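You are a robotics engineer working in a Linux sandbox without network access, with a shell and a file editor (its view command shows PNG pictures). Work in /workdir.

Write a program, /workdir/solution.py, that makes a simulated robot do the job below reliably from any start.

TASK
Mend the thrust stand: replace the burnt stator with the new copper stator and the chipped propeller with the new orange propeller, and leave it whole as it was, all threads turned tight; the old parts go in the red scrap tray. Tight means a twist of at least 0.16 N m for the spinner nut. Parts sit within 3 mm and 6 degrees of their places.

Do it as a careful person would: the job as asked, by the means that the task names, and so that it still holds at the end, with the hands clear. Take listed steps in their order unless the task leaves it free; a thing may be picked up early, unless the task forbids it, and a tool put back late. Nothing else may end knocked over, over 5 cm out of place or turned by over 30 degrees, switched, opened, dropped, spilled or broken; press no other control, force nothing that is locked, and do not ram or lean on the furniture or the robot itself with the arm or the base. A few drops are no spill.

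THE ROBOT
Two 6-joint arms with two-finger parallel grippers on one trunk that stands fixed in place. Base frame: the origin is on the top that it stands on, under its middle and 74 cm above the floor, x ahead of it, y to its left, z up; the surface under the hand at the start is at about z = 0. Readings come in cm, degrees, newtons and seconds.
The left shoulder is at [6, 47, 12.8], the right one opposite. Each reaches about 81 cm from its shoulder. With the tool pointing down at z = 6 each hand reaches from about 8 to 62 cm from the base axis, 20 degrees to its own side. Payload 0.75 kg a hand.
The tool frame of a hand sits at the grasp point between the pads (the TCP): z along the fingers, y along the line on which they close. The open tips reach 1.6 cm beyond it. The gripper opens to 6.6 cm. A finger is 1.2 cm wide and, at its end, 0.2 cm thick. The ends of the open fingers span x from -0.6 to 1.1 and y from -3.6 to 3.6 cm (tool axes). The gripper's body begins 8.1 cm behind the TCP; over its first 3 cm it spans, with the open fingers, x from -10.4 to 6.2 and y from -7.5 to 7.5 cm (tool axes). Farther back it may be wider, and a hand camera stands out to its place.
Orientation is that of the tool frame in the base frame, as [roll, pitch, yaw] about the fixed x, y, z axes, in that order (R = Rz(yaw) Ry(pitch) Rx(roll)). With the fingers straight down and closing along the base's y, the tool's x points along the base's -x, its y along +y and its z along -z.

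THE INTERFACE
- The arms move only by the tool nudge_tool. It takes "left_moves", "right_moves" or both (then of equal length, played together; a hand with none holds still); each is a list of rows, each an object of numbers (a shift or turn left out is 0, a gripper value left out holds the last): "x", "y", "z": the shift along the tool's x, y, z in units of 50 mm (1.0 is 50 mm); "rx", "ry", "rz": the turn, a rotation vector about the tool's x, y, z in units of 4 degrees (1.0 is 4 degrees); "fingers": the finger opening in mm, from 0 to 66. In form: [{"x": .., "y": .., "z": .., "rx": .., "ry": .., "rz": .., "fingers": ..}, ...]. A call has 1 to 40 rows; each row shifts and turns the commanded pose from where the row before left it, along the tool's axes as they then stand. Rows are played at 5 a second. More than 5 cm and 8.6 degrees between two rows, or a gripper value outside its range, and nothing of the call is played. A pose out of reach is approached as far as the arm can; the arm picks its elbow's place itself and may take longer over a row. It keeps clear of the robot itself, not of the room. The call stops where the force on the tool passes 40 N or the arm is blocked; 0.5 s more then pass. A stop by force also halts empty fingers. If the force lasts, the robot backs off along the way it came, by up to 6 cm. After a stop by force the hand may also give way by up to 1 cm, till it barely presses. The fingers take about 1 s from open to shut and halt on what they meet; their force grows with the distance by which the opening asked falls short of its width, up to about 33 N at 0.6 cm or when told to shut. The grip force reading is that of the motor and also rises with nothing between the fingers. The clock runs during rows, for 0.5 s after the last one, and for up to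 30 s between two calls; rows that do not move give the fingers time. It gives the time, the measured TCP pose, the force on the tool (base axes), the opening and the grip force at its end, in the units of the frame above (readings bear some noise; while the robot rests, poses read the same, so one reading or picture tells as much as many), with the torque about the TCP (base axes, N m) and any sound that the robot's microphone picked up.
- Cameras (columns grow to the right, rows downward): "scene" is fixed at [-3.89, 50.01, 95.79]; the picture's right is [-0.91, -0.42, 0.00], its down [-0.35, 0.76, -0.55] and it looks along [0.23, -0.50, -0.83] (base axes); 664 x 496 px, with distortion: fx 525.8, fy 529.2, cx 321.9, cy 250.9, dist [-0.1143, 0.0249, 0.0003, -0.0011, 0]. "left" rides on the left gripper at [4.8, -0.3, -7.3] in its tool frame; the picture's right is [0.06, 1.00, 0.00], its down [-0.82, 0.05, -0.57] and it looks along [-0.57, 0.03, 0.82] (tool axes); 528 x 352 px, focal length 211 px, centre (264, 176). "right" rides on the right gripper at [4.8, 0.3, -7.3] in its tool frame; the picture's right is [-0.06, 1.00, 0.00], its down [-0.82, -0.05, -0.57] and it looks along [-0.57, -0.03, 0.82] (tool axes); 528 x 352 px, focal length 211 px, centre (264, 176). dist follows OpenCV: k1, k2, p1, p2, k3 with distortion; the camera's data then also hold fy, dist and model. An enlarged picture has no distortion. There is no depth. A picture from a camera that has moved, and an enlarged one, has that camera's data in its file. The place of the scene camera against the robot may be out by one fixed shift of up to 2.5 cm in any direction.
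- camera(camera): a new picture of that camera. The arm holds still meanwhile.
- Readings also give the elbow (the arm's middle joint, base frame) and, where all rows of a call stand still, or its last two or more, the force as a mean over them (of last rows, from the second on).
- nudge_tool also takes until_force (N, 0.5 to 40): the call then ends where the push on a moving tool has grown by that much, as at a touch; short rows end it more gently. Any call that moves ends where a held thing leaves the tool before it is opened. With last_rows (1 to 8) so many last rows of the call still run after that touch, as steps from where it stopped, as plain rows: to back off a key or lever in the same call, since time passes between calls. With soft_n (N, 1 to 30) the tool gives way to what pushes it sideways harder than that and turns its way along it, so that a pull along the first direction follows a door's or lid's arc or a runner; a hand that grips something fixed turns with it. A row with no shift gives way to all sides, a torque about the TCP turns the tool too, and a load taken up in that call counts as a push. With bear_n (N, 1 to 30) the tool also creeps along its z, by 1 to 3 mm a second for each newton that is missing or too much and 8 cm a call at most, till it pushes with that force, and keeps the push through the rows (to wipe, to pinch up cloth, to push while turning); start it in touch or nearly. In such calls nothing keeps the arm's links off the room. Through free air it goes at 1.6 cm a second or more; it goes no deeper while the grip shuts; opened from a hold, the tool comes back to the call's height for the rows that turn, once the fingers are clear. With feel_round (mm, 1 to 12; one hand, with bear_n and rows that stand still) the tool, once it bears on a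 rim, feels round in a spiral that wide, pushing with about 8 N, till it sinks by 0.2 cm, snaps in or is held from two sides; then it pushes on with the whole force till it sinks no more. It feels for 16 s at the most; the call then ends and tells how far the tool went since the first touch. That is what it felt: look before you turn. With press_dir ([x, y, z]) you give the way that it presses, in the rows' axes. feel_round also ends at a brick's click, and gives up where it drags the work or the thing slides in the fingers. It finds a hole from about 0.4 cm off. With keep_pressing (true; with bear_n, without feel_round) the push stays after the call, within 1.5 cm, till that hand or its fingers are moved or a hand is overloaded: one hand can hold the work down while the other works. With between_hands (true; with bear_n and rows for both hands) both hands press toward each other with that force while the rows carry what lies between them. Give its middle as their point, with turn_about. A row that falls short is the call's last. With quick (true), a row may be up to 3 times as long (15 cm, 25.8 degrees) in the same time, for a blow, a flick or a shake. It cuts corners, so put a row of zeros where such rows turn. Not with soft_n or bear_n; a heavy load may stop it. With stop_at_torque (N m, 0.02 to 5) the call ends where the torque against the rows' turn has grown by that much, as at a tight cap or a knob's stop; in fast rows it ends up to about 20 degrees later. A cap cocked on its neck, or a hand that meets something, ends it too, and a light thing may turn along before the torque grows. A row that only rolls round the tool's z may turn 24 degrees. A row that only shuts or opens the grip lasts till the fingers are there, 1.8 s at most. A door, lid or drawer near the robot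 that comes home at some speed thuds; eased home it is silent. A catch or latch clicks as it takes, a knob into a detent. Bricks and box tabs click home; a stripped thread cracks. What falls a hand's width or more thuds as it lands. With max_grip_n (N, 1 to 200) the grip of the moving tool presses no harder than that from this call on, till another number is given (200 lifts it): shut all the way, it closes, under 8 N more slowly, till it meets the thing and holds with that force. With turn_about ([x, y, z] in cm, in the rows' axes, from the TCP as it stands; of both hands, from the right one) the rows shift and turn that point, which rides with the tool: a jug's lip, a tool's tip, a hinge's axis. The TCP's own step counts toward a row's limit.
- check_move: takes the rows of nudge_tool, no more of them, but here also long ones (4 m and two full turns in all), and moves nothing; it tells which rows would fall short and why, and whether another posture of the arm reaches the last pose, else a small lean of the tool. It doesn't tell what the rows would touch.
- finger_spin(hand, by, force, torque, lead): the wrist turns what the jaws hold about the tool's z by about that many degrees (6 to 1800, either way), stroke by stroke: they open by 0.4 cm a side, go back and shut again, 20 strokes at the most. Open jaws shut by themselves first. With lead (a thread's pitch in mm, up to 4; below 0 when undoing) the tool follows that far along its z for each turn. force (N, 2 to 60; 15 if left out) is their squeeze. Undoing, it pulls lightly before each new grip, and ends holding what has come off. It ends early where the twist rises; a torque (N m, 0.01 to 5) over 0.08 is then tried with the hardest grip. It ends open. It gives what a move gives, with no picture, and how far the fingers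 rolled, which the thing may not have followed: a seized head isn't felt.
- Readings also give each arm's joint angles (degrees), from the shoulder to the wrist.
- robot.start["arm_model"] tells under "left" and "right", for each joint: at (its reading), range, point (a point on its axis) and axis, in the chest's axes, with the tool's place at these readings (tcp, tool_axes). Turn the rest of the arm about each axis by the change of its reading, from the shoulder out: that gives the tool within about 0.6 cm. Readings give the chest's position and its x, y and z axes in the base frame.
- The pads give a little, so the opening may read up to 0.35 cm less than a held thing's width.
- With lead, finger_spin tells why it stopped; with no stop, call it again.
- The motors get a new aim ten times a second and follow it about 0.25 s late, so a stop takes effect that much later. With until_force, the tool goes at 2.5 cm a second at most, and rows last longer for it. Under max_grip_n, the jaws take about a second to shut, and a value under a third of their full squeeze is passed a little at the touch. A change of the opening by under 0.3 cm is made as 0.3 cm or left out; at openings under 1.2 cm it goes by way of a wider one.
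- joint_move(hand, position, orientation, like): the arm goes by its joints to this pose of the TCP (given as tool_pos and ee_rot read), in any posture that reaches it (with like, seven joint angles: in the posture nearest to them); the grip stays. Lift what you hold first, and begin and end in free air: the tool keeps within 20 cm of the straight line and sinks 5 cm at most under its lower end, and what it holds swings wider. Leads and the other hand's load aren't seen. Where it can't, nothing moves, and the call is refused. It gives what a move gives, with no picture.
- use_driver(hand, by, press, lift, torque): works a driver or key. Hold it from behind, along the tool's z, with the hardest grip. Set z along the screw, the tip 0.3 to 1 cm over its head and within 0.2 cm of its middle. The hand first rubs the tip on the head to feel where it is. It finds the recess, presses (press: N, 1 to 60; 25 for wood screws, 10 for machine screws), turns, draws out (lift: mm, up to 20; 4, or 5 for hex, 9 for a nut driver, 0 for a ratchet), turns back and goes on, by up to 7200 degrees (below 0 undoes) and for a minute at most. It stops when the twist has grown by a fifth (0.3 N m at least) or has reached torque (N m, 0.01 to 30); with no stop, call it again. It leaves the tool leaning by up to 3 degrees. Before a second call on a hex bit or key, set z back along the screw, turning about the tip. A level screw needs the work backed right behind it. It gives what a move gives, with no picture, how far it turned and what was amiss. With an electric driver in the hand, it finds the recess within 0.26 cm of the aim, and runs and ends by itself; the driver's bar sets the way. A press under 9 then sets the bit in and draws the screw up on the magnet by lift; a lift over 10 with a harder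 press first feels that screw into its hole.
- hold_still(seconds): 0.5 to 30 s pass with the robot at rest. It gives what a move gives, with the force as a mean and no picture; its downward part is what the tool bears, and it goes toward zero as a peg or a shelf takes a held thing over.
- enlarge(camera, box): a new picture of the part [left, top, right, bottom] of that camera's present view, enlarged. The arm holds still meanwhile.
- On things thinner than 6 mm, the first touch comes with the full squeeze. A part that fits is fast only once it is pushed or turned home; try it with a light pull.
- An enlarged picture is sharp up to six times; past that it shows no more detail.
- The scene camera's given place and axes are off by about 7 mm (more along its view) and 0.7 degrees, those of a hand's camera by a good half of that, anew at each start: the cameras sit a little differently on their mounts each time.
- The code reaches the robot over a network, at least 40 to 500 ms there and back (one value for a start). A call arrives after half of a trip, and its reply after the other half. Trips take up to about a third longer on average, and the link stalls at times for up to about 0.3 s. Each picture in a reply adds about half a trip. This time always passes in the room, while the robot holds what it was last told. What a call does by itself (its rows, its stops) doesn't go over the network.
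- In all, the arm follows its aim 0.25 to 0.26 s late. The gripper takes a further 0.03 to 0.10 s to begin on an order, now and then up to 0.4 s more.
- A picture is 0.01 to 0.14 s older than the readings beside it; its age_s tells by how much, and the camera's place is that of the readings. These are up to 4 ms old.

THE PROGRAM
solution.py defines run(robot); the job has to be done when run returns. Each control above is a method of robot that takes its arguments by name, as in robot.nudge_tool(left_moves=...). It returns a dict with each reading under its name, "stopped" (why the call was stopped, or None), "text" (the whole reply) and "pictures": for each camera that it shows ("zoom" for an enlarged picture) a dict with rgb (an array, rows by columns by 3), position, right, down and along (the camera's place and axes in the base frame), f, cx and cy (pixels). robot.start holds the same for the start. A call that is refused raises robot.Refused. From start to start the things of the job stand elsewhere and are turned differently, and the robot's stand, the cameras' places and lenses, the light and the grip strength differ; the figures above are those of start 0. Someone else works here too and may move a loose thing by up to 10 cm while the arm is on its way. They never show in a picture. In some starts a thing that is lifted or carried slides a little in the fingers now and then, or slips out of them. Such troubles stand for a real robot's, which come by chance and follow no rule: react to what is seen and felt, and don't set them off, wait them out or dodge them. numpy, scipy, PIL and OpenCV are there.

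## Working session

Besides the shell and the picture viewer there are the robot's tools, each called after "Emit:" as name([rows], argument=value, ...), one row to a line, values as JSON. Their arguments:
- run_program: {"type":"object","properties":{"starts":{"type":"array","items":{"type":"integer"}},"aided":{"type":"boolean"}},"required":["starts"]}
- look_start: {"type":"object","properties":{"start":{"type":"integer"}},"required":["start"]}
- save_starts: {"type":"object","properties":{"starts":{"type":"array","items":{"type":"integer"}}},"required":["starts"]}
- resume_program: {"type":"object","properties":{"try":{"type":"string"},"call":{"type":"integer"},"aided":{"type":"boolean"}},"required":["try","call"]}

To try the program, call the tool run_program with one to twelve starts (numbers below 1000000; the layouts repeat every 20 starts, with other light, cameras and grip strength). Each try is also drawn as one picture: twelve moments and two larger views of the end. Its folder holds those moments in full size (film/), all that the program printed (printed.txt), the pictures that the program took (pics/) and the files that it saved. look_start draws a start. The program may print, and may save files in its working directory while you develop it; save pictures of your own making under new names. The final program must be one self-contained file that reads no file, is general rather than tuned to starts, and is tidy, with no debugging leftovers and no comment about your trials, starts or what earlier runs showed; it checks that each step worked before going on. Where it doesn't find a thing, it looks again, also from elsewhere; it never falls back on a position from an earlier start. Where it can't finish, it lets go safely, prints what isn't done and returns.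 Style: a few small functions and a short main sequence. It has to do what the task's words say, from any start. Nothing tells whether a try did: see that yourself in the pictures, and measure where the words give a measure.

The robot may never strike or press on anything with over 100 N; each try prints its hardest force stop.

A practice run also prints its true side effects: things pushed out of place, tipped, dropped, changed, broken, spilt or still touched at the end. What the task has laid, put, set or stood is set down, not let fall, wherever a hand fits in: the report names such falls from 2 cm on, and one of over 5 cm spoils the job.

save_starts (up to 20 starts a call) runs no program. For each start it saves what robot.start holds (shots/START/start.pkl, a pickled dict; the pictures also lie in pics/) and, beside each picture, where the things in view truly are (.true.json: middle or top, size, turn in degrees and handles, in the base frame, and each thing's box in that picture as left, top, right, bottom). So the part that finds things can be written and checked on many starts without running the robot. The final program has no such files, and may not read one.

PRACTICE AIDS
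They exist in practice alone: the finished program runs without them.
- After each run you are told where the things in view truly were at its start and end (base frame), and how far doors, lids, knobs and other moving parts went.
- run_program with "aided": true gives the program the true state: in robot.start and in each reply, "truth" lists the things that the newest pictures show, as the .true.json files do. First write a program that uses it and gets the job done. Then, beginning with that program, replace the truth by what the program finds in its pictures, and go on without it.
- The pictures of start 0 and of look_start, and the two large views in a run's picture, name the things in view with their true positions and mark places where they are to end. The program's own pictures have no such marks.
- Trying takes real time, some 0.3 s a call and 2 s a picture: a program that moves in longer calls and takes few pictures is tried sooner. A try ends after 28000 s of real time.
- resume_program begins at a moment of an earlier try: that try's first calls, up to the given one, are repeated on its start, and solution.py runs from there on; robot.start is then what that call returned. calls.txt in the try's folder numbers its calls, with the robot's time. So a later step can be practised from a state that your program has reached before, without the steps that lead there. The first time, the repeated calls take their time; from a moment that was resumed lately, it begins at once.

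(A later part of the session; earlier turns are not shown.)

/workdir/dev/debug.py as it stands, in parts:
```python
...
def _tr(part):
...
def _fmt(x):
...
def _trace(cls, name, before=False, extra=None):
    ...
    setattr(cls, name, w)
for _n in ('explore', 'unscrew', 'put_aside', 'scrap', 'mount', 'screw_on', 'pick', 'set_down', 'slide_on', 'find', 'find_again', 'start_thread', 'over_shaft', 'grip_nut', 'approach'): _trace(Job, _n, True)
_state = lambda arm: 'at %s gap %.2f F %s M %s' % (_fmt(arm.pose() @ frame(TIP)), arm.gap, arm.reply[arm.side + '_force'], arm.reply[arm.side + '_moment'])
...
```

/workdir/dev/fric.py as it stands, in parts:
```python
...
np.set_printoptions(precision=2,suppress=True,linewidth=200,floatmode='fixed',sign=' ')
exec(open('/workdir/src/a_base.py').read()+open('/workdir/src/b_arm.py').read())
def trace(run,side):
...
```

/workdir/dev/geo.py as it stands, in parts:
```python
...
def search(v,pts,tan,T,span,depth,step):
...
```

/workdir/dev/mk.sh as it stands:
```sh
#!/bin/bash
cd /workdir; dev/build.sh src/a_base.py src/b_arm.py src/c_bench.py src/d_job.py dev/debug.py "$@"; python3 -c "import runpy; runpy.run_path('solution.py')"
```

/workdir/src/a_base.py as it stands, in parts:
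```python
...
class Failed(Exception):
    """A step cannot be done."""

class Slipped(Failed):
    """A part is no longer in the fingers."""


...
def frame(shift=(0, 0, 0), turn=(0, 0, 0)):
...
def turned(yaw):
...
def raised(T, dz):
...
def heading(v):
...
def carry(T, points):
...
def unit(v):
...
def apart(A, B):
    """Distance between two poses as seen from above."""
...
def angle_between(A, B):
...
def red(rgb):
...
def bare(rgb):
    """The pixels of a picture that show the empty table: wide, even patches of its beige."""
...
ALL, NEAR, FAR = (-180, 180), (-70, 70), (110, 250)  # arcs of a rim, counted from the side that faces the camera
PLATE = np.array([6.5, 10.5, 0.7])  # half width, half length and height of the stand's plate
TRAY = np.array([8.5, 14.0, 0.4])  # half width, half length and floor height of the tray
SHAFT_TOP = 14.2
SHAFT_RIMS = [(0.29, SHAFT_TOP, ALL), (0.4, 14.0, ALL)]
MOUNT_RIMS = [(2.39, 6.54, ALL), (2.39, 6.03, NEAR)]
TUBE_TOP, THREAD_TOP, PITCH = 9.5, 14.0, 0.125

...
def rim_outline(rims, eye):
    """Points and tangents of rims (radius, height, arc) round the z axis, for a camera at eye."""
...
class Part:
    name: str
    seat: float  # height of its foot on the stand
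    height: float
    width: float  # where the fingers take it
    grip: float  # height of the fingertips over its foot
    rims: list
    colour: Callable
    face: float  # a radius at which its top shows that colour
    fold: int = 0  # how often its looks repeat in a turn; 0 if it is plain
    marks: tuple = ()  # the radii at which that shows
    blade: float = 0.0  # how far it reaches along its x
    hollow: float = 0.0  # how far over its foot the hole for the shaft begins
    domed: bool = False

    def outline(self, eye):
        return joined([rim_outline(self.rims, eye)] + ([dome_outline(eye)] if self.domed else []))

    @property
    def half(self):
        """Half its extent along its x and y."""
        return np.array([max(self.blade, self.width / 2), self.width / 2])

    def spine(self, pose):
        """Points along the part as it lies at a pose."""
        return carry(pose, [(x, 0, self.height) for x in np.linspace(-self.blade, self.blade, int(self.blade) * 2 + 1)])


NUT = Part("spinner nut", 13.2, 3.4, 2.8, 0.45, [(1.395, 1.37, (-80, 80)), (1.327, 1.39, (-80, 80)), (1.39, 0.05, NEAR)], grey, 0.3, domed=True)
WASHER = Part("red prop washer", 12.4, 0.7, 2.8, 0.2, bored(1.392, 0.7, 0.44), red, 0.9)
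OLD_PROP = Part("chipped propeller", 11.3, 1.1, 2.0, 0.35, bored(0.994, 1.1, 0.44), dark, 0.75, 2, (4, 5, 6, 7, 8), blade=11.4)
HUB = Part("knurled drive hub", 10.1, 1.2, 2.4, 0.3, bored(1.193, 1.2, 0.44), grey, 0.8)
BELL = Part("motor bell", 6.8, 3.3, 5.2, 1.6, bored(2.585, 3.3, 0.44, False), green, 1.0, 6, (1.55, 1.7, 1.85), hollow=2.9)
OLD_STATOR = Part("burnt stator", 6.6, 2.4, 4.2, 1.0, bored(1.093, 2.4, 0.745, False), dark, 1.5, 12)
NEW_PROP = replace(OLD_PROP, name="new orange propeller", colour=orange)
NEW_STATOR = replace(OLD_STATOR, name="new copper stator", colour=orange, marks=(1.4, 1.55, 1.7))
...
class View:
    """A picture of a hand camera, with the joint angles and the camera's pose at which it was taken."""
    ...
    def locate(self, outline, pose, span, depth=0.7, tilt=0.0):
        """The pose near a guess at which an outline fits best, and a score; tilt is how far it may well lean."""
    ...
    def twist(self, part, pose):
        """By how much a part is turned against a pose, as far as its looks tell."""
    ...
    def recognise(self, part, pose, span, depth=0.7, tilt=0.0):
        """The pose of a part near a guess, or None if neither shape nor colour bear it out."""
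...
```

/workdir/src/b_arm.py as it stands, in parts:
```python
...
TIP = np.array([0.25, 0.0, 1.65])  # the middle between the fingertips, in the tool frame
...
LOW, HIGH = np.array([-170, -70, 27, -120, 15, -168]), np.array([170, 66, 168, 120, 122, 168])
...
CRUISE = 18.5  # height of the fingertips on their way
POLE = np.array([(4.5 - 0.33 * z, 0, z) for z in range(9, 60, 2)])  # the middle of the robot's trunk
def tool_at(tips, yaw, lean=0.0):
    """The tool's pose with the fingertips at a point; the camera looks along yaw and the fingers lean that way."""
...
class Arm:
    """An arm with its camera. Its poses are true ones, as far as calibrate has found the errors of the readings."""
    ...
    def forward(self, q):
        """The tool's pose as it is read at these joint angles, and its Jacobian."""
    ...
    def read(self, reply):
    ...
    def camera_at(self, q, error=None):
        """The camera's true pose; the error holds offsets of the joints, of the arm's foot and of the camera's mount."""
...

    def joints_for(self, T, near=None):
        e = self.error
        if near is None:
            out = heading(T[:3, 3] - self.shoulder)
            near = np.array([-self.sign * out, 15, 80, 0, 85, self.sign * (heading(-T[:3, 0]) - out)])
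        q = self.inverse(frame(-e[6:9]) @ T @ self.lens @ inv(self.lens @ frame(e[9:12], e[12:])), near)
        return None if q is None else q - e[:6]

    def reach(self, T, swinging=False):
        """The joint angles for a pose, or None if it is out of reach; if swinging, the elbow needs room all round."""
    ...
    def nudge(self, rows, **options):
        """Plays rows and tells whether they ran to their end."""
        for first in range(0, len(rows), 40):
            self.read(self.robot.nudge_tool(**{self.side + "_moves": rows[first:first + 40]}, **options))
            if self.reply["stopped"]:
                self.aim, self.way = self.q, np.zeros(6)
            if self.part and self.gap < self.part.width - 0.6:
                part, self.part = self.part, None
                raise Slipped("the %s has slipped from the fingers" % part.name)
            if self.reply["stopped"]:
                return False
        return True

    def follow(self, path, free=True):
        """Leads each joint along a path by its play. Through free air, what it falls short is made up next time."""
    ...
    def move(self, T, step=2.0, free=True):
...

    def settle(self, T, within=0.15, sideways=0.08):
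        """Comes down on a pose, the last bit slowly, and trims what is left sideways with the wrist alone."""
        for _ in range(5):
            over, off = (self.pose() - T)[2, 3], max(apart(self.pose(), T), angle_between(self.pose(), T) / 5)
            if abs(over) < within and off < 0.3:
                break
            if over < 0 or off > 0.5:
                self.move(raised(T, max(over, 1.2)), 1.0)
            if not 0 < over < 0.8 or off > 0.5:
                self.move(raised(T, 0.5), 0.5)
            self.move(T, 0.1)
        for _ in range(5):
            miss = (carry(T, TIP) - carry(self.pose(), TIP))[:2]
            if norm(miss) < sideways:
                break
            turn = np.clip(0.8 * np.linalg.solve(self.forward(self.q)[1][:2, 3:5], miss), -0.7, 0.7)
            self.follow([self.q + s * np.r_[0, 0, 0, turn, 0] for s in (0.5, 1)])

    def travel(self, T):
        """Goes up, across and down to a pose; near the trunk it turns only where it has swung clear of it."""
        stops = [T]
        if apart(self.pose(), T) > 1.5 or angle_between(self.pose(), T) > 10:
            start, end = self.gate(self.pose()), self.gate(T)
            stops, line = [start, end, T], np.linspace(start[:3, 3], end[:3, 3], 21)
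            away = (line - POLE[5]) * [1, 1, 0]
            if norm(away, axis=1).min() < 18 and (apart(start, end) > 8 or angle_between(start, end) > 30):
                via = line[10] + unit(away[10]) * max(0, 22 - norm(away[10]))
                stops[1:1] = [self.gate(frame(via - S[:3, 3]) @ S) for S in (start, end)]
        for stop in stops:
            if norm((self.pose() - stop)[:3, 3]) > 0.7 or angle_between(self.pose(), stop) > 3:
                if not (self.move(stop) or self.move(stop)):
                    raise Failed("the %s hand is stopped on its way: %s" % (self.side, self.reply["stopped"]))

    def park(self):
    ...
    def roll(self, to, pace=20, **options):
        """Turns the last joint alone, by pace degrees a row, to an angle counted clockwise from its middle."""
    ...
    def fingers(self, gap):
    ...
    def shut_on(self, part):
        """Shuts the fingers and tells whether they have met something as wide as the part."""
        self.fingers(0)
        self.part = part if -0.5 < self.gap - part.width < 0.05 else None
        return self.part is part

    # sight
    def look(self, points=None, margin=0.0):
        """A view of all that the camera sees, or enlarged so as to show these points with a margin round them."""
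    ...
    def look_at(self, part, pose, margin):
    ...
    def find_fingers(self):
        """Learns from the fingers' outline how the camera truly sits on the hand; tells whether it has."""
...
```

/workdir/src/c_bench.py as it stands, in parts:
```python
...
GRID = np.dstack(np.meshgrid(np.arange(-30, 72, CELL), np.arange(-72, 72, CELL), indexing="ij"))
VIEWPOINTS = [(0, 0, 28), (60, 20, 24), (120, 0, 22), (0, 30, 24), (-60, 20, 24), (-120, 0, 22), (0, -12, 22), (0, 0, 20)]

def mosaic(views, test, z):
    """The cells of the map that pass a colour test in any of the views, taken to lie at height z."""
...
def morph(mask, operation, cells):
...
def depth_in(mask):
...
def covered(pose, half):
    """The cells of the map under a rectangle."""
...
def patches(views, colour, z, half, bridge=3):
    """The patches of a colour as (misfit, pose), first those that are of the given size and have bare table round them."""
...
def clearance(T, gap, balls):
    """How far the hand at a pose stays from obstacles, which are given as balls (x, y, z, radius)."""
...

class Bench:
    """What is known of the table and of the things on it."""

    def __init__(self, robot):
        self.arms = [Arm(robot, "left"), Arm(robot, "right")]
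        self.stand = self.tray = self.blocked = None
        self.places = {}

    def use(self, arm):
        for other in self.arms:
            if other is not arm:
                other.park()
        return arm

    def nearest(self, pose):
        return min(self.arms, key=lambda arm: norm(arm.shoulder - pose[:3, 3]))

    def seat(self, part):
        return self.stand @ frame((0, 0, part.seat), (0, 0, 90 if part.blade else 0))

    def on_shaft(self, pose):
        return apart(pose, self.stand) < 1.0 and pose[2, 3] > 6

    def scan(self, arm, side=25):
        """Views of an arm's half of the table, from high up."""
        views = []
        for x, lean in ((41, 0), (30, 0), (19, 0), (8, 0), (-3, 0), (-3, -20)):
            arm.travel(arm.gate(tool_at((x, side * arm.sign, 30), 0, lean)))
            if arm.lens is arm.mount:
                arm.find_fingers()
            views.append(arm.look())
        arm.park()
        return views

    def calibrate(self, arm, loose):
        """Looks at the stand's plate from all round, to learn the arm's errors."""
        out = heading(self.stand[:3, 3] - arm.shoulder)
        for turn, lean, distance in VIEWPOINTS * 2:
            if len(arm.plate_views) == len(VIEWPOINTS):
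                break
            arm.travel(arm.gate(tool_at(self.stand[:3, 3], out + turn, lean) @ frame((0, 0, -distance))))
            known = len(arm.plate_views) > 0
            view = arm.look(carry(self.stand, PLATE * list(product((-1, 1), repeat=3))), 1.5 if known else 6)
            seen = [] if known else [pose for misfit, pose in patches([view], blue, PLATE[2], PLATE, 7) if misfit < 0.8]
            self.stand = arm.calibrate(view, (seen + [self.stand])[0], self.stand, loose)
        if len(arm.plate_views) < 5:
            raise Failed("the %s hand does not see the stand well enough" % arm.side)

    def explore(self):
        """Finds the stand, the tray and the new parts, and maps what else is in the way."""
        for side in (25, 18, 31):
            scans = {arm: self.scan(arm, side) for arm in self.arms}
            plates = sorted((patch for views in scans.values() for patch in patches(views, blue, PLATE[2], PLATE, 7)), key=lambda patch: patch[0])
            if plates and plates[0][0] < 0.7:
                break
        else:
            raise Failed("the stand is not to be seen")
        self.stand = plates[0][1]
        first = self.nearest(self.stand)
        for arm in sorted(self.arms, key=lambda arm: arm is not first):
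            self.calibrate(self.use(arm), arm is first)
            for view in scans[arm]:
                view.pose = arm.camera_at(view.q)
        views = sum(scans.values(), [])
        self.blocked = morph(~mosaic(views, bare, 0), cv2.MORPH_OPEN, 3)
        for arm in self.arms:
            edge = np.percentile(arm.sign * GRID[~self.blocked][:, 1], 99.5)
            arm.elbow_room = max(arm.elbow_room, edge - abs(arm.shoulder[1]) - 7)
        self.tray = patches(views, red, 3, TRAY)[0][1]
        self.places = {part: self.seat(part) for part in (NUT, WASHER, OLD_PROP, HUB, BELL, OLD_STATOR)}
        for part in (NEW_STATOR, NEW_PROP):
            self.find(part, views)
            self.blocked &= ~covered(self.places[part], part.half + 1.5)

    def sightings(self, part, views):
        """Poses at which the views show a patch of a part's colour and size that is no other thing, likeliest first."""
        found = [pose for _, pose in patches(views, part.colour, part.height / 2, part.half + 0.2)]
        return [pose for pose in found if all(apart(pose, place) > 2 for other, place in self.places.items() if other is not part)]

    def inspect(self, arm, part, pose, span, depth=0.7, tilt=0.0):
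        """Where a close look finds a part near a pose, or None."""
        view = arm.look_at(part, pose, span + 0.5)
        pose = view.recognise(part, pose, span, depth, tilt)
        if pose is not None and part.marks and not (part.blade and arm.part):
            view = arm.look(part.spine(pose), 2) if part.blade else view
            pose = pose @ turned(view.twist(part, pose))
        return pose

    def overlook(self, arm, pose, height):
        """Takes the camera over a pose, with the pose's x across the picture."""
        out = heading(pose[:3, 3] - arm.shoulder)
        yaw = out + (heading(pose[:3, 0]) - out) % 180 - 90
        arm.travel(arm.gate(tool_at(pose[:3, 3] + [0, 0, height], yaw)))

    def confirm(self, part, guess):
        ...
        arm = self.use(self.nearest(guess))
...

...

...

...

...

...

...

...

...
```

```bash
cd /workdir && mkdir -p dev/v2 && cp src/*.py dev/v2/ && python3 - <<'E'
import re
a=open('src/a_base.py').read()
a=a.replace('''class Slipped(Failed):
    """A part is no longer in the fingers."""''','''class Lost(Failed):
    """A part is not where it should be."""''')
a=a.replace('''TRAY = np.array([8.5, 14.0, 0.4])  # half width, half length and floor height of the tray''','''TRAY, TRAY_FLOOR = np.array([8.5, 14.0, 3.0]), 0.4  # the same for the scrap tray, and the height of its floor''')
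open('src/a_base.py','w').write(a)

b=open('src/b_arm.py').read()
def swap(src,name,new):
    m=re.search(r'    def %s\(.*?(?=\n\n    (def|#) |\Z)'%name,src,re.S); assert m,name
    return src[:m.start()]+new.strip('\n')+src[m.end():]
b=swap(b,'gate','''
    def gate(self, T, within=np.inf):
        """A pose lifted to the height for travelling, and drawn in or pushed out as far as the reach demands."""
        tips = carry(T, TIP)
        back, up = (self.shoulder - tips) * [1, 1, 0], [0, 0, max(0, CRUISE - tips[2])]
        wanted = max(0, norm(back) - within)
        gates = (frame(d * unit(back) + up) @ T for d in sorted(range(-24, 45), key=lambda d: abs(d - wanted)))
        return next((gate for gate in gates if self.reach(gate, swinging=True) is not None), frame(up) @ T)
''')
b=b.replace('raise Slipped(','raise Lost(')
b=swap(b,'rise','''
    def dip(self, dz, free=True):
        """Moves the tool a little up or down by the shoulder alone, while friction holds the other joints in line."""
        turn, n = np.eye(6)[1] * dz / self.forward(self.q)[1][2, 1], int(abs(dz) / 0.15) + 1
        self.way = np.zeros(6)
        self.follow([self.q + turn * (i + 1) / n for i in range(n)], free)
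''')
b=swap(b,'settle','''
    def settle(self, T, within=0.15, sideways=0.08):
        """Comes down on a pose, then trims the height by the shoulder and what is left sideways by the wrist."""
        if (self.pose() - T)[2, 3] > 0.8:
            self.move(raised(T, 0.5), 0.5)
        self.move(T, 0.1)
        for _ in range(9):
            miss = carry(T, TIP) - carry(self.pose(), TIP)
            if norm(miss[:2]) > max(0.4, sideways) or angle_between(self.pose(), T) > 2:
                self.move(T, 0.2)
            elif abs(miss[2]) > within:
                self.dip(miss[2])
            elif norm(miss[:2]) > sideways:
                turn = 0.8 * np.linalg.solve(self.forward(self.q)[1][:2, 3:5], miss[:2])
                self.follow([self.q + s * np.r_[0, 0, 0, turn, 0] for s in (0.5, 1)])
            else:
                return
''')
b=swap(b,'travel','''
    def travel(self, T):
        """Goes up, across and down to a pose; near the trunk it draws in before it swings or turns."""
        stops = [T]
        if apart(self.pose(), T) > 1.5 or angle_between(self.pose(), T) > 10:
            start, end = self.gate(self.pose()), self.gate(T)
            stops, line = [start, end, T], np.linspace(start[:2, 3], end[:2, 3], 21)
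            if norm(line - POLE[5, :2], axis=1).min() < 18 and (apart(start, end) > 8 or angle_between(start, end) > 30):
                stops[1:1] = [self.gate(start, 29), self.gate(end, 29)]
        for stop in stops:
            if norm((self.pose() - stop)[:3, 3]) > 0.7 or angle_between(self.pose(), stop) > 3:
                if not (self.move(stop) or self.move(stop)):
                    raise Failed("the %s hand is stopped on its way: %s" % (self.side, self.reply["stopped"]))
''')
b=b.replace('''    def joints_for(self''','''    def load(self):
        """The pose of the part in the fingers."""
        return self.pose() @ self.held

    def joints_for(self''')
open('src/b_arm.py','w').write(b)

c=open('src/c_bench.py').read()
c=c[:c.index('class Bench:')]+'''class Bench:
    """What is known of the table and of the things on it, and the arm that is at work."""

    def __init__(self, robot):
        self.arms = [Arm(robot, "left"), Arm(robot, "right")]
        self.arm = self.stand = self.tray = self.blocked = None
        self.places = {}
        self.seen = {}  # the stand's pose as each arm has last seen it from close by

    def use(self, arm):
        for other in self.arms:
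            if other is not arm:
                other.park()
        self.arm = arm
        return arm

    def nearest(self, pose):
        return min(self.arms, key=lambda arm: norm(arm.shoulder - pose[:3, 3]))

    def seat(self, part):
        return self.stand @ frame((0, 0, part.seat), (0, 0, 90 if part.blade else 0))

    def on_shaft(self, pose):
        return apart(pose, self.stand) < 1.0 and pose[2, 3] > 6

    def as_seen(self, pose):
        """A pose on the stand, shifted by what the arm at work has seen of the shaft."""
        return self.seen[self.arm] @ inv(self.stand) @ pose

    # the first look round

    def scan(self, arm, side):
        """Views of an arm's half of the table, from high up."""
        views = []
        for x, lean in ((41, 0), (30, 0), (19, 0), (8, 0), (-3, 0), (-3, -20)):
            arm.travel(arm.gate(tool_at((x, side * arm.sign, 30), 0, lean)))
            if arm.lens is arm.mount:
                arm.find_fingers()
            views.append(arm.look())
        arm.park()
        return views

    def calibrate(self, arm, loose):
        """Looks at the stand's plate from all round, to learn the arm's errors."""
        out = heading(self.stand[:3, 3] - arm.shoulder)
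        for turn, lean, distance in VIEWPOINTS * 2:
            if len(arm.plate_views) == len(VIEWPOINTS):
                break
            arm.travel(arm.gate(tool_at(self.stand[:3, 3], out + turn, lean) @ frame((0, 0, -distance))))
            known = len(arm.plate_views) > 0
            view = arm.look(carry(self.stand, PLATE * list(product((-1, 1), repeat=3))), 1.5 if known else 6)
            seen = [] if known else [pose for misfit, pose in patches([view], blue, PLATE[2], PLATE, 7) if misfit < 0.8]
            self.stand = arm.calibrate(view, (seen + [self.stand])[0], self.stand, loose)
        if len(arm.plate_views) < 5:
            raise Failed("the %s hand does not see the stand well enough" % arm.side)

    def find_tray(self, views):
        """Lays the tray's rectangle over the most red and the least bare table; tells how much of it is red."""
        reddish = mosaic(views, red, TRAY[2])
        votes = reddish - 1.0 * mosaic(views, bare, TRAY[2]) + (0 if self.tray is None else 0.1 * covered(self.tray, TRAY))
        masks = [covered(frame((*GRID[34, 34], 0), (0, 0, yaw)), TRAY)[:69, :69] for yaw in range(-90, 90, 2)]
        scores = np.array([cv2.filter2D(votes, -1, mask / mask.sum()) for mask in masks])
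        turn, *cell = np.unravel_index(scores.argmax(), scores.shape)
        self.tray = frame((*GRID[tuple(cell)], 0), (0, 0, 2 * turn - 90))
        return reddish[covered(self.tray, TRAY)].mean()

    def explore(self):
        """Finds the stand, the tray and the new parts, and maps what else is in the way."""
        for side in SCAN_LINES:
            scans = {arm: self.scan(arm, side) for arm in self.arms}
            plates = [patch for views in scans.values() for patch in patches(views, blue, PLATE[2], PLATE, 7)]
            misfit, self.stand = min(plates, key=lambda patch: patch[0], default=(np.inf, None))
            views = sum(scans.values(), [])
            if misfit < 0.7 and self.find_tray(views) > 0.5:
                break
        else:
            raise Failed("the stand or the tray is not to be seen")
        first = self.nearest(self.stand)
        for arm in sorted(self.arms, key=lambda arm: arm is not first):
            self.calibrate(self.use(arm), arm is first)
            self.seen[arm] = self.stand
            for view in scans[arm]:
                view.pose = arm.camera_at(view.q)
        self.blocked = morph(~mosaic(views, bare, 0), cv2.MORPH_OPEN, 3)
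        for arm in self.arms:
            edge = np.percentile(arm.sign * GRID[~self.blocked][:, 1], 99.5)
            arm.elbow_room = max(arm.elbow_room, edge - abs(arm.shoulder[1]) - 7)
        self.find_tray(views)
        self.places = {part: self.seat(part) for part in (NUT, WASHER, OLD_PROP, HUB, BELL, OLD_STATOR)}
        for part in (NEW_STATOR, NEW_PROP):
            self.find(part, views)
            self.blocked &= ~covered(self.places[part], part.half + 1.5)

    # looking for a part

    def sightings(self, part, views):
        """Poses at which the views show a patch of a part's colour and size that is no other thing, likeliest first."""
        others = [place for other, place in self.places.items() if other is not part]
        found = [pose for _, pose in patches(views, part.colour, part.height / 2, part.half + 0.2)]
        return [pose for pose in found if all(apart(pose, place) > 2 for place in others)]

    def inspect(self, part, pose, span, depth=0.7, tilt=0.0):
        """Where a close look finds a part near a pose, or None."""
        view = self.arm.look_at(part, pose, span + 0.5)
        pose = view.recognise(part, pose, span, depth, tilt)
        if pose is not None and part.marks and not (part.blade and self.arm.part):
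            view = self.arm.look(part.spine(pose), 2) if part.blade else view
            pose = pose @ turned(view.twist(part, pose))
        return pose

    def overlook(self, part, pose):
        """Takes the camera over a part, with its blades across the picture."""
        out = heading(pose[:3, 3] - self.arm.shoulder)
        yaw = out + ((heading(pose[:3, 0]) - out) % 180 - 90 if part.blade else 0)
        self.arm.travel(self.arm.gate(tool_at((*pose[:2, 3], CRUISE), yaw)))

    def confirm(self, part, guess):
        """Looks from above whether a part is near a guess, and if so notes its place."""
        arm = self.use(self.nearest(guess))
        arm.fingers(6.6)
        for _ in range(3):
            self.overlook(part, guess)
            last, guess = guess, min(self.sightings(part, [arm.look()]), key=lambda pose: apart(pose, guess), default=guess)
            if apart(last, guess) < 2:
                break
        pose = self.inspect(part, guess, 1.6)
        if pose is not None:
            self.places[part] = pose
        return pose is not None

    def confirm_on_shaft(self, part):
        """Looks whether a part sits on the shaft, at its seat or on a ledge, and if so notes its place."""
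        for z in (part.seat, *part.ledges):
            place = raised(self.seat(part), z - part.seat)
            pose = self.inspect(part, self.as_seen(place), 0.5)
            if pose is not None and apart(pose, self.as_seen(place)) < 0.35:
                self.places[part] = place @ turned(heading(pose[:3, 0]) - heading(place[:3, 0]))
                return True
        return False

    def find(self, part, views):
        """Finds a part in these views, or else in new ones of the whole table."""
        for side in (*SCAN_LINES, None):
            if any(self.confirm(part, guess) for guess in self.sightings(part, views)[:3]):
                return
            if side:
                views = sum((self.scan(self.use(arm), side) for arm in self.arms), [])
        raise Failed("the %s is not to be found" % part.name)

    def find_again(self, part):
        """Finds a part that has left its place, looking first where the hand is."""
        arm, views = self.arm, []
        tips = carry(arm.pose(), TIP) * [1, 1, 0]
        arm.travel(arm.gate(arm.pose()))
        arm.fingers(6.6)
        if apart(frame(tips), self.stand) < 6:
            self.overlook(part, self.seat(part))
            if self.confirm_on_shaft(part):
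                return
        for lean in (-18, 0, 18):
            arm.travel(arm.gate(tool_at(tips + [0, 0, 26], heading(tips - arm.shoulder), lean)))
            views.append(arm.look())
        self.find(part, views)

    def sight_shaft(self, top=None):
        """Notes where the arm at work sees the shaft, along with the part on top of the stack; tells whether it does."""
        rims = SHAFT_RIMS + [(r, z + self.places[top][2, 3], arc) for r, z, arc in top.rims] if top else SHAFT_RIMS
        view = self.arm.look(carry(self.stand, rim_outline(rims, np.ones(3))[0]), 1.0)
        stand, score = view.locate(lambda eye: rim_outline(rims, eye), self.stand, 0.6, 0.5)
        sure = score > (0.3 if top else 0.45)
        if sure:
            self.seen[self.arm] = stand
        return sure

    # choosing places and grasps

    def free_spot(self, part):
        """A place on the table for a part: roomy, near the stand and well within reach."""
        taken = self.blocked | covered(self.stand, PLATE + [0, 1.5, 0]) | covered(self.tray, TRAY)
        for other, pose in self.places.items():
            if other is not part:
                taken = taken | covered(pose, other.half)
        cost = np.maximum(0, 7.5 + part.blade - depth_in(~taken)) ** 2 + 0.1 * norm(GRID - self.stand[:2, 3], axis=-1)
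        cost += np.maximum(0, 17 - norm(GRID[:, :, None] - POLE[:12, :2], axis=-1).min(-1))
        cost += np.maximum(0, abs(norm(GRID - self.nearest(self.stand).shoulder[:2], axis=-1) - 37) - 12)
        return frame((*GRID[np.unravel_index(cost.argmin(), cost.shape)], 0))

    def tray_spot(self, part):
        side = 1 if self.tray[:3, 0] @ (self.stand - self.tray)[:3, 3] > 0 else -1
        return self.tray @ frame(((3 if part.blade else -2.5) * side, 0, TRAY_FLOOR), (0, 0, 90))

    def still_free(self, spot):
        """Looks from above whether something has been moved onto a spot, or the tray away from under it."""
        view, tray = self.arm.look(), self.tray
        if spot[2, 3] > 0:
            self.find_tray([view])
            return apart(tray, self.tray) < 1.2 and abs(tray[:3, 0] @ self.tray[:3, 1]) < 0.1
        clear_of_fingers = np.arange(len(view.rgb))[:, None] < len(view.rgb) / 4
        taken = mosaic([view], lambda rgb: ~bare(rgb) & clear_of_fingers, 0) & covered(spot, np.array([4, 4]))
        taken = morph(taken, cv2.MORPH_OPEN, 3)
        self.blocked |= taken
        return not taken.any()

    def obstacles(self, but):
        """All that a hand must keep clear of but one part, as balls (x, y, z, radius)."""
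        low = covered(self.stand, PLATE + 2) | covered(self.tray, TRAY + 2)
        heights = np.where(low, 3.0, np.minimum(1 + 3 * depth_in(self.blocked), 30))
        balls = [np.dstack([GRID, heights, 0 * heights])[::2, ::2][self.blocked[::2, ::2]], np.c_[POLE, np.full(len(POLE), 2.3)]]
        for part, pose in self.places.items():
            spine = part.spine(pose) - [0, 0, part.width / 4]
            if part is not but and self.on_shaft(pose) and self.on_shaft(self.places[but]):
                spine = spine[norm(spine[:, :2] - pose[:2, 3], axis=1) > 1.5] - [0, 0, 1]
            if part is not but:
                balls.append(np.c_[spine, np.full(len(spine), part.width / 2 + 0.2)])
        return np.vstack(balls)

    def strain(self, arm, part, pose, grasp, balls):
        """How awkward it is to have the hand on a part at a pose: joints near their ends, things near the fingers."""
        T = pose @ grasp
        rise = SHAFT_TOP + 0.8 - pose[2, 3] if self.on_shaft(pose) else part.height + 2
        joints = [arm.reach(T), arm.reach(raised(T, rise))]
        if any(q is None for q in joints):
            return np.inf
        cramped = max(0, 15 - np.minimum(joints - LOW, HIGH - joints).min())
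        return 0.1 * cramped + max(0, 2.5 - clearance(T, part.width + 1.6, balls)) ** 2

    def best_turn(self, arm, part, goal, grasp, balls):
        """The least strain at a goal, and the goal turned for that as far as the part's looks allow."""
        step = 360 // part.fold if part.blade or (part.fold and self.on_shaft(goal)) else 30
        goals = [goal @ turned(turn) for turn in range(0, 360, step)]
        strains = [self.strain(arm, part, pose, grasp, balls) + 0.2 * (pose is not goals[0]) for pose in goals]
        return min(strains), goals[np.argmin(strains)]

    def plan(self, part, goal, arms):
        """The best arm and grasp (in the part's frame) to take a part to a goal; None if there is none."""
        balls, least, best = self.obstacles(part), np.inf, None
        for lean, arm, yaw in product(LEANS[:1] if part.domed else LEANS, arms, range(0, 360, 180 if part.blade else 30)):
            tips = (0, 0, part.grip + 0.54 * np.sin(np.radians(abs(lean))))
            grasp = tool_at(tips, yaw, lean) @ frame((0.15 * part.domed, 0, 0))
            cost = 0.08 * abs(lean) + self.strain(arm, part, self.places[part], grasp, balls)
            if cost < least:
                cost += self.best_turn(arm, part, goal, grasp, balls)[0]
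            if cost < least:
                least, best = cost, (arm, grasp)
        return best
'''
c=c.replace('VIEWPOINTS = [','SCAN_LINES = (25, 18, 31)  # how far to its own side each hand passes over the table\nLEANS = (0, 10, -10, 20, -20, 30, 40)\nVIEWPOINTS = [',1)
open('src/c_bench.py','w').write(c)

a=open('src/a_base.py').read()
a=a.replace('''    domed: bool = False
''','''    ledges: tuple = ()  # other heights at which its foot may come to rest on the shaft
    domed: bool = False
''')
a=a.replace('''NUT = Part("spinner nut", 13.2, 3.4, 2.8, 0.45, [(1.395, 1.37, (-80, 80)), (1.327, 1.39, (-80, 80)), (1.39, 0.05, NEAR)], grey, 0.3, domed=True)''','''NUT_RIMS = [(1.395, 1.37, (-80, 80)), (1.327, 1.39, (-80, 80)), (1.39, 0.05, NEAR)]
NUT = Part("spinner nut", 13.2, 3.4, 2.8, 0.45, NUT_RIMS, grey, 0.3, ledges=(THREAD_TOP,), domed=True)''')
a=a.replace('dark, 1.5, 12)','dark, 1.5, 12, ledges=(TUBE_TOP,))')
a=a.replace('MOUNT_RIMS = [(2.39, 6.54, ALL), (2.39, 6.03, NEAR)]\n','')
open('src/a_base.py','w').write(a)
E
cat > src/d_job.py <<'E'


# ---------------------------------------------------------------- the job

STROKE = 150  # the wrist turns the nut between this angle and its opposite
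TWIST = 0.2  # N m at which it stops tightening; the stop comes a little later, so the nut ends tighter
TRIES = [(0, 0, 0)] * 2 + [(0.13 * np.cos(a), 0.13 * np.sin(a), 0) for a in np.radians([0, 120, 240, 60, 180, 300])]


class Job(Bench):
    """The handling of the parts."""

    # taking a part

    def approach(self, part, grasp):
        """Brings the open fingers round a part, looking on the way whether it is still there."""
        arm, pose = self.arm, self.places[part]
        arm.fingers(part.width + 1.6)
        if self.on_shaft(pose):
            arm.travel(raised(pose @ grasp, SHAFT_TOP + 0.3 - pose[2, 3]))
            self.sight_shaft(part)
            pose = self.as_seen(pose)
        else:
            for height, span in ((part.height + 1.5, 1.2), (0.6, 0.5)):
                arm.travel(raised(pose @ grasp, height))
                pose = self.inspect(part, pose, span)
                if pose is None:
                    raise Lost("the %s has been moved" % part.name)
        arm.settle(pose @ grasp)
        arm.held = inv(arm.pose()) @ pose

    def check_hold(self):
        """Looks how the part sits in the fingers; tells whether it could be made out."""
        for span in (0.7, 1.4):
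            pose = self.inspect(self.arm.part, self.arm.load(), span, 0.9, 3.0)
            if pose is not None:
                self.arm.held = inv(self.arm.pose()) @ pose
                return True
        return False

    def lift(self):
        pose = self.arm.load()
        self.arm.move(raised(self.arm.pose(), SHAFT_TOP + 0.8 - pose[2, 3] if self.on_shaft(pose) else 2.0), 0.5, free=False)
        self.check_hold()

    def pick(self, part, spot):
        """Takes a part in a way that suits the spot where it is to go; tells whether there is such a way."""
        if part is NUT and self.on_shaft(self.places[NUT]):
            self.unscrew()
        else:
            plan = self.plan(part, spot(part), [self.nearest(self.stand)] if part is NUT and spot == self.seat else self.arms)
            if plan is None:
                return False
            self.use(plan[0])
            self.approach(part, plan[1])
            self.arm.shut_on(part)
        self.lift()
        return True

    # putting it down

    def turned_goal(self, goal):
        arm = self.arm
        return self.best_turn(arm, arm.part, goal, inv(arm.held), self.obstacles(arm.part))[1]

    def let_go(self, pose):
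        arm, part = self.arm, self.arm.part
        arm.fingers(part.width + 1.6)
        self.places[part] = pose
        arm.move(raised(arm.pose(), SHAFT_TOP + 0.3 - pose[2, 3] if self.on_shaft(pose) else part.height + 1.5), 1.0)

    def set_down(self, spot):
        """Sets the held part down on the table or in the tray, and checks that it lies there."""
        arm, part = self.arm, self.arm.part
        for _ in range(3):
            goal = self.turned_goal(spot(part))
            arm.travel(arm.gate(goal @ inv(arm.held) @ frame((-3, 0, 0))))
            if self.still_free(goal):
                break
        else:
            goal = self.turned_goal(spot(part))
        arm.travel(raised(goal, 4) @ inv(arm.held))
        self.check_hold()
        arm.settle(raised(goal, 0.05) @ inv(arm.held), 0.2, 0.5)
        self.let_go(goal)
        pose = self.inspect(part, goal, 1.2)
        if pose is None:
            raise Lost("the %s does not lie where it was put" % part.name)
        self.places[part] = frame(pose[:3, 3] - goal[:3, 3]) @ goal
        return True

    # putting it on the shaft

    def over_shaft(self, goal):
        """Measures the held part against the shaft's tip and brings it right over that."""
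        arm, high = self.arm, raised(goal, SHAFT_TOP + 0.8 - goal[2, 3])
        T = high @ inv(arm.held)
        inward = T[:3, 1] * np.sign(T[:3, 1] @ (arm.shoulder - T[:3, 3]))
        aside = inward * (arm.part.width / 2 + 0.9) - unit(T[:3, 0] * [1, 1, 0])
        for share in (1.0, 1.3, 1.6):
            arm.travel(frame(share * aside) @ high @ inv(arm.held))
            if self.check_hold() and self.sight_shaft():
                break
        arm.move(self.as_seen(high) @ inv(arm.held), 0.7)

    def enter(self, goal, z, offset):
        """Lowers the held part onto an end that it meets with its foot at z; tells whether it has gone over that."""
        arm, z = self.arm, z + (self.as_seen(goal) - goal)[2, 3]
        goal = frame(offset) @ self.as_seen(goal)
        arm.settle(raised(goal, z + 0.35 - goal[2, 3]) @ inv(arm.held), 0.25, 0.06)
        arm.dip(z - 1.2 - arm.load()[2, 3], free=False)
        return arm.load()[2, 3] < z - 0.6

    def slide_on(self, spot):
        """Slides the held part down the shaft to its seat; tells whether it sits there, and turned as it should."""
        arm, part = self.arm, self.arm.part
        for _ in range(3):
            goal = self.turned_goal(spot(part))
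            self.over_shaft(goal)
            if all(any(self.enter(goal, z, offset) for offset in TRIES) for z in (SHAFT_TOP - part.hollow, *part.ledges)):
                break
            self.lift()
        else:
            return not self.set_down(self.free_spot)
        for height, step in ((0.4, 0.4), (-0.2, 0.1)):
            arm.move(raised(self.as_seen(goal), height) @ inv(arm.held), step, free=False)
        self.let_go(goal)
        if not self.confirm_on_shaft(part):
            raise Lost("the %s has not stayed on the shaft" % part.name)
        place = self.places[part]
        return abs(place - goal)[2, 3] < 0.1 and (not part.blade or abs(place[:3, 0] @ goal[:3, 1]) < np.sin(np.radians(3)))

    # the nut

    def nut_grasp(self, pose, angle):
        """The tool's pose for the nut at a pose, with the wrist at an angle."""
        yaw = heading(pose[:3, 3] - self.arm.shoulder) - angle
        return tool_at(pose[:3, 3] + [0, 0, NUT.grip], yaw) @ frame((0.15, 0, 0))

    def grip_nut(self, guess, angle):
        """Takes a new grip on the nut on its thread, with the wrist at an angle; returns the nut's pose as seen."""
        arm = self.arm
        arm.fingers(NUT.width + 1.4)
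        arm.roll(angle)
        pose = self.inspect(NUT, guess, 0.6, 0.6)
        pose = guess if pose is None else pose
        arm.settle(self.nut_grasp(pose, angle), 0.25, 0.1)
        arm.held = inv(arm.pose()) @ pose
        arm.shut_on(NUT)
        return pose

    def comes_off(self):
        """Tries the nut with a light pull."""
        start = self.arm.pose()
        self.arm.dip(1.2, free=False)
        if (self.arm.pose() - start)[2, 3] > 0.6:
            return True
        self.arm.move(start, 0.5, free=False)
        return False

    def unscrew(self):
        """Turns the nut back, stroke by stroke, till it is free in the fingers."""
        arm, pose = self.use(self.nearest(self.stand)), self.places[NUT]
        arm.fingers(NUT.width + 1.4)
        arm.travel(raised(self.nut_grasp(pose, STROKE), NUT.height + 0.6))
        arm.move(raised(self.nut_grasp(pose, STROKE), 0.6), 1.0)
        for stroke in range(16):
            pose = self.grip_nut(pose, STROKE)
            self.tight_at = min(self.tight_at, pose[2, 3])
            arm.roll(-STROKE, 20 if stroke else 12)
            if self.places[NUT][2, 3] + stroke * PITCH * STROKE / 180 > THREAD_TOP - 0.3 and self.comes_off():
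                return
        raise Failed("the spinner nut does not come off")

    def start_thread(self, spot):
        """Sets the held nut on the shaft and turns it till its thread holds; tells whether it does."""
        arm, top = self.arm, raised(spot(NUT), THREAD_TOP - NUT.seat)
        for offset in TRIES[1:5]:
            goal = top @ turned(heading((self.nut_grasp(top, -STROKE) @ arm.held)[:3, 0]) - heading(top[:3, 0]))
            self.over_shaft(goal)
            self.enter(goal, SHAFT_TOP, offset)
            arm.roll(STROKE, 12, stop_at_torque=TWIST)
            if not self.comes_off():
                self.places[NUT] = top
                return True
        return not self.set_down(self.free_spot)

    def screw_on(self, spot):
        """Runs the held nut down till the twist stops two strokes running; tells whether it is then at its old height."""
        if not self.start_thread(spot):
            return False
        arm, pose, stops = self.arm, self.as_seen(self.places[NUT]), 0
        for _ in range(20):
            pose = self.grip_nut(pose, -STROKE)
            left = pose[2, 3] - self.tight_at
            angle, pace = (30, 4) if stops else (195, 5) if left < 0.2 else (2 * STROKE, 20)
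            arm.roll(angle - STROKE, pace, stop_at_torque=TWIST)
            stops = stops + 1 if "torque" in (arm.reply["stopped"] or "") else 0
            if stops == 2:
                arm.fingers(NUT.width + 1.4)
                arm.move(raised(arm.pose(), NUT.height + 0.6), 1.0)
                return left < 0.25
        raise Failed("the spinner nut does not get tight")

    # whole steps

    def bring(self, part, spot, put):
        """Takes a part to its spot and puts it there, anew for as long as it gets lost or does not sit well."""
        for _ in range(8):
            try:
                if self.pick(part, spot):
                    if put(spot):
                        return
                elif spot != self.free_spot:
                    self.put_aside(part)
            except Lost as trouble:
                print("Looking again:", trouble)
                self.find_again(part)
        raise Failed("the %s cannot be brought to its place" % part.name)

    def put_aside(self, part):
        self.bring(part, self.free_spot, self.set_down)

    def scrap(self, part):
        self.bring(part, self.tray_spot, self.set_down)

    def mount(self, part):
        self.bring(part, self.seat, self.screw_on if part is NUT else self.slide_on)

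    def withdraw(self):
        """Lets go safely of whatever is held, and takes the hands away."""
        arm = self.arm
        if arm and arm.part and self.on_shaft(arm.load()) and arm.load()[2, 3] < SHAFT_TOP - arm.part.hollow:
            self.let_go(arm.load())
        elif arm and arm.part:
            self.set_down(self.free_spot)
        for arm in self.arms:
            arm.park()


STEPS = [("put_aside", NUT), ("put_aside", WASHER), ("scrap", OLD_PROP), ("put_aside", HUB), ("put_aside", BELL), ("scrap", OLD_STATOR),
         ("mount", NEW_STATOR), ("mount", BELL), ("mount", HUB), ("mount", NEW_PROP), ("mount", WASHER), ("mount", NUT)]


def run(robot):
    job, steps = Job(robot), list(STEPS)
    try:
        job.explore()
        while steps:
            getattr(job, steps[0][0])(steps[0][1])
            steps.pop(0)
        print("The thrust stand is mended.")
    except (Failed, robot.Refused) as trouble:
        print("Stopped:", trouble)
        print("Not done:", "; ".join("%s the %s" % (action.replace("_", " "), part.name) for action, part in steps))
    try:
        job.withdraw()
    except (Failed, robot.Refused) as trouble:
        print("The hands could not be taken away:", trouble)
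E
python3 - <<'E'
import re
p='/workdir/src/d_job.py'; d=open(p).read()
d=d.replace('''    """The handling of the parts."""
''','''    """The handling of the parts."""

    tight_at = np.inf  # the height at which the nut was seen when it was tight
''')
open(p,'w').write(d)
p='/workdir/src/b_arm.py'; b=open(p).read()
b=b.replace('''        """Shuts the fingers and tells whether they have met something as wide as the part."""
        self.fingers(0)
        self.part = part if -0.5 < self.gap - part.width < 0.05 else None
        return self.part is part
''','''        """Shuts the fingers and checks that they have met something as wide as the part."""
        self.fingers(0)
        if not -0.5 < self.gap - part.width < 0.05:
            self.fingers(part.width + 1.6)
            raise Lost("the fingers have missed the %s" % part.name)
        self.part = part
''')
open(p,'w').write(b)
p='/workdir/dev/debug.py'; d=open(p).read()
d=d[:d.index("for _n in ('explore'")]+'''for _n in ('explore', 'unscrew', 'put_aside', 'scrap', 'mount', 'screw_on', 'set_down', 'slide_on', 'find', 'find_again', 'start_thread', 'withdraw'): _trace(Job, _n, True)
_state = lambda arm: 'at %s gap %.2f F %s M %s' % (_fmt(arm.pose() @ frame(TIP)), arm.gap, arm.reply[arm.side + '_force'], arm.reply[arm.side + '_moment'][2])
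_trace(Bench, 'inspect', extra=lambda s, r, part, *a: 'score %.2f truth %s' % (_last[0], _tr(part)))
_trace(Bench, 'sight_shaft', extra=lambda s, r, *a: 'score %.2f d %s' % (_last[0], (s.seen[s.arm] - s.stand)[:3, 3]))
_trace(Bench, 'find_tray', extra=lambda s, r, *a: '%s truth %s %s' % (_fmt(s.tray), LOG.truth.get('red scrap tray', {}).get('centre'), LOG.truth.get('red scrap tray', {}).get('yaw')))
for _n in ('plan', 'sightings', 'free_spot', 'still_free', 'confirm_on_shaft'): _trace(Bench, _n)
_trace(Bench, 'calibrate', extra=lambda s, r, arm, *a: '%s views %d err %s' % (_fmt(s.stand), len(arm.plate_views), arm.error))
_trace(Job, 'enter', extra=lambda s, r, goal, z, o: 'depth %s F %s' % ((s.arm.load() - s.as_seen(raised(goal, z - goal[2, 3])))[:3, 3], s.arm.reply[s.arm.side + '_force'][2]))
_trace(Job, 'comes_off', extra=lambda s, r: _state(s.arm))
_trace(Arm, 'find_fingers'); _trace(Arm, 'shut_on', extra=lambda s, r, p: _state(s)); _trace(Arm, 'roll', extra=lambda s, r, *a: 'q6 %.1f %s' % (s.q[5], _state(s)))
_trace(Arm, 'settle', extra=lambda s, r, T, *a: 'miss %s tilt %.1f F %s' % ((s.pose() @ frame(TIP) - T @ frame(TIP))[:3, 3], angle_between(s.pose(), T), s.reply[s.side + '_force']))
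_last = [0]; _locate = View.locate
def _loc(self, *a, **k):
    r = _locate(self, *a, **k); _last[0] = r[1]; return r
View.locate = _loc
'''
open(p,'w').write(d)
E
dev/mk.sh && echo built
```

```text
built
```

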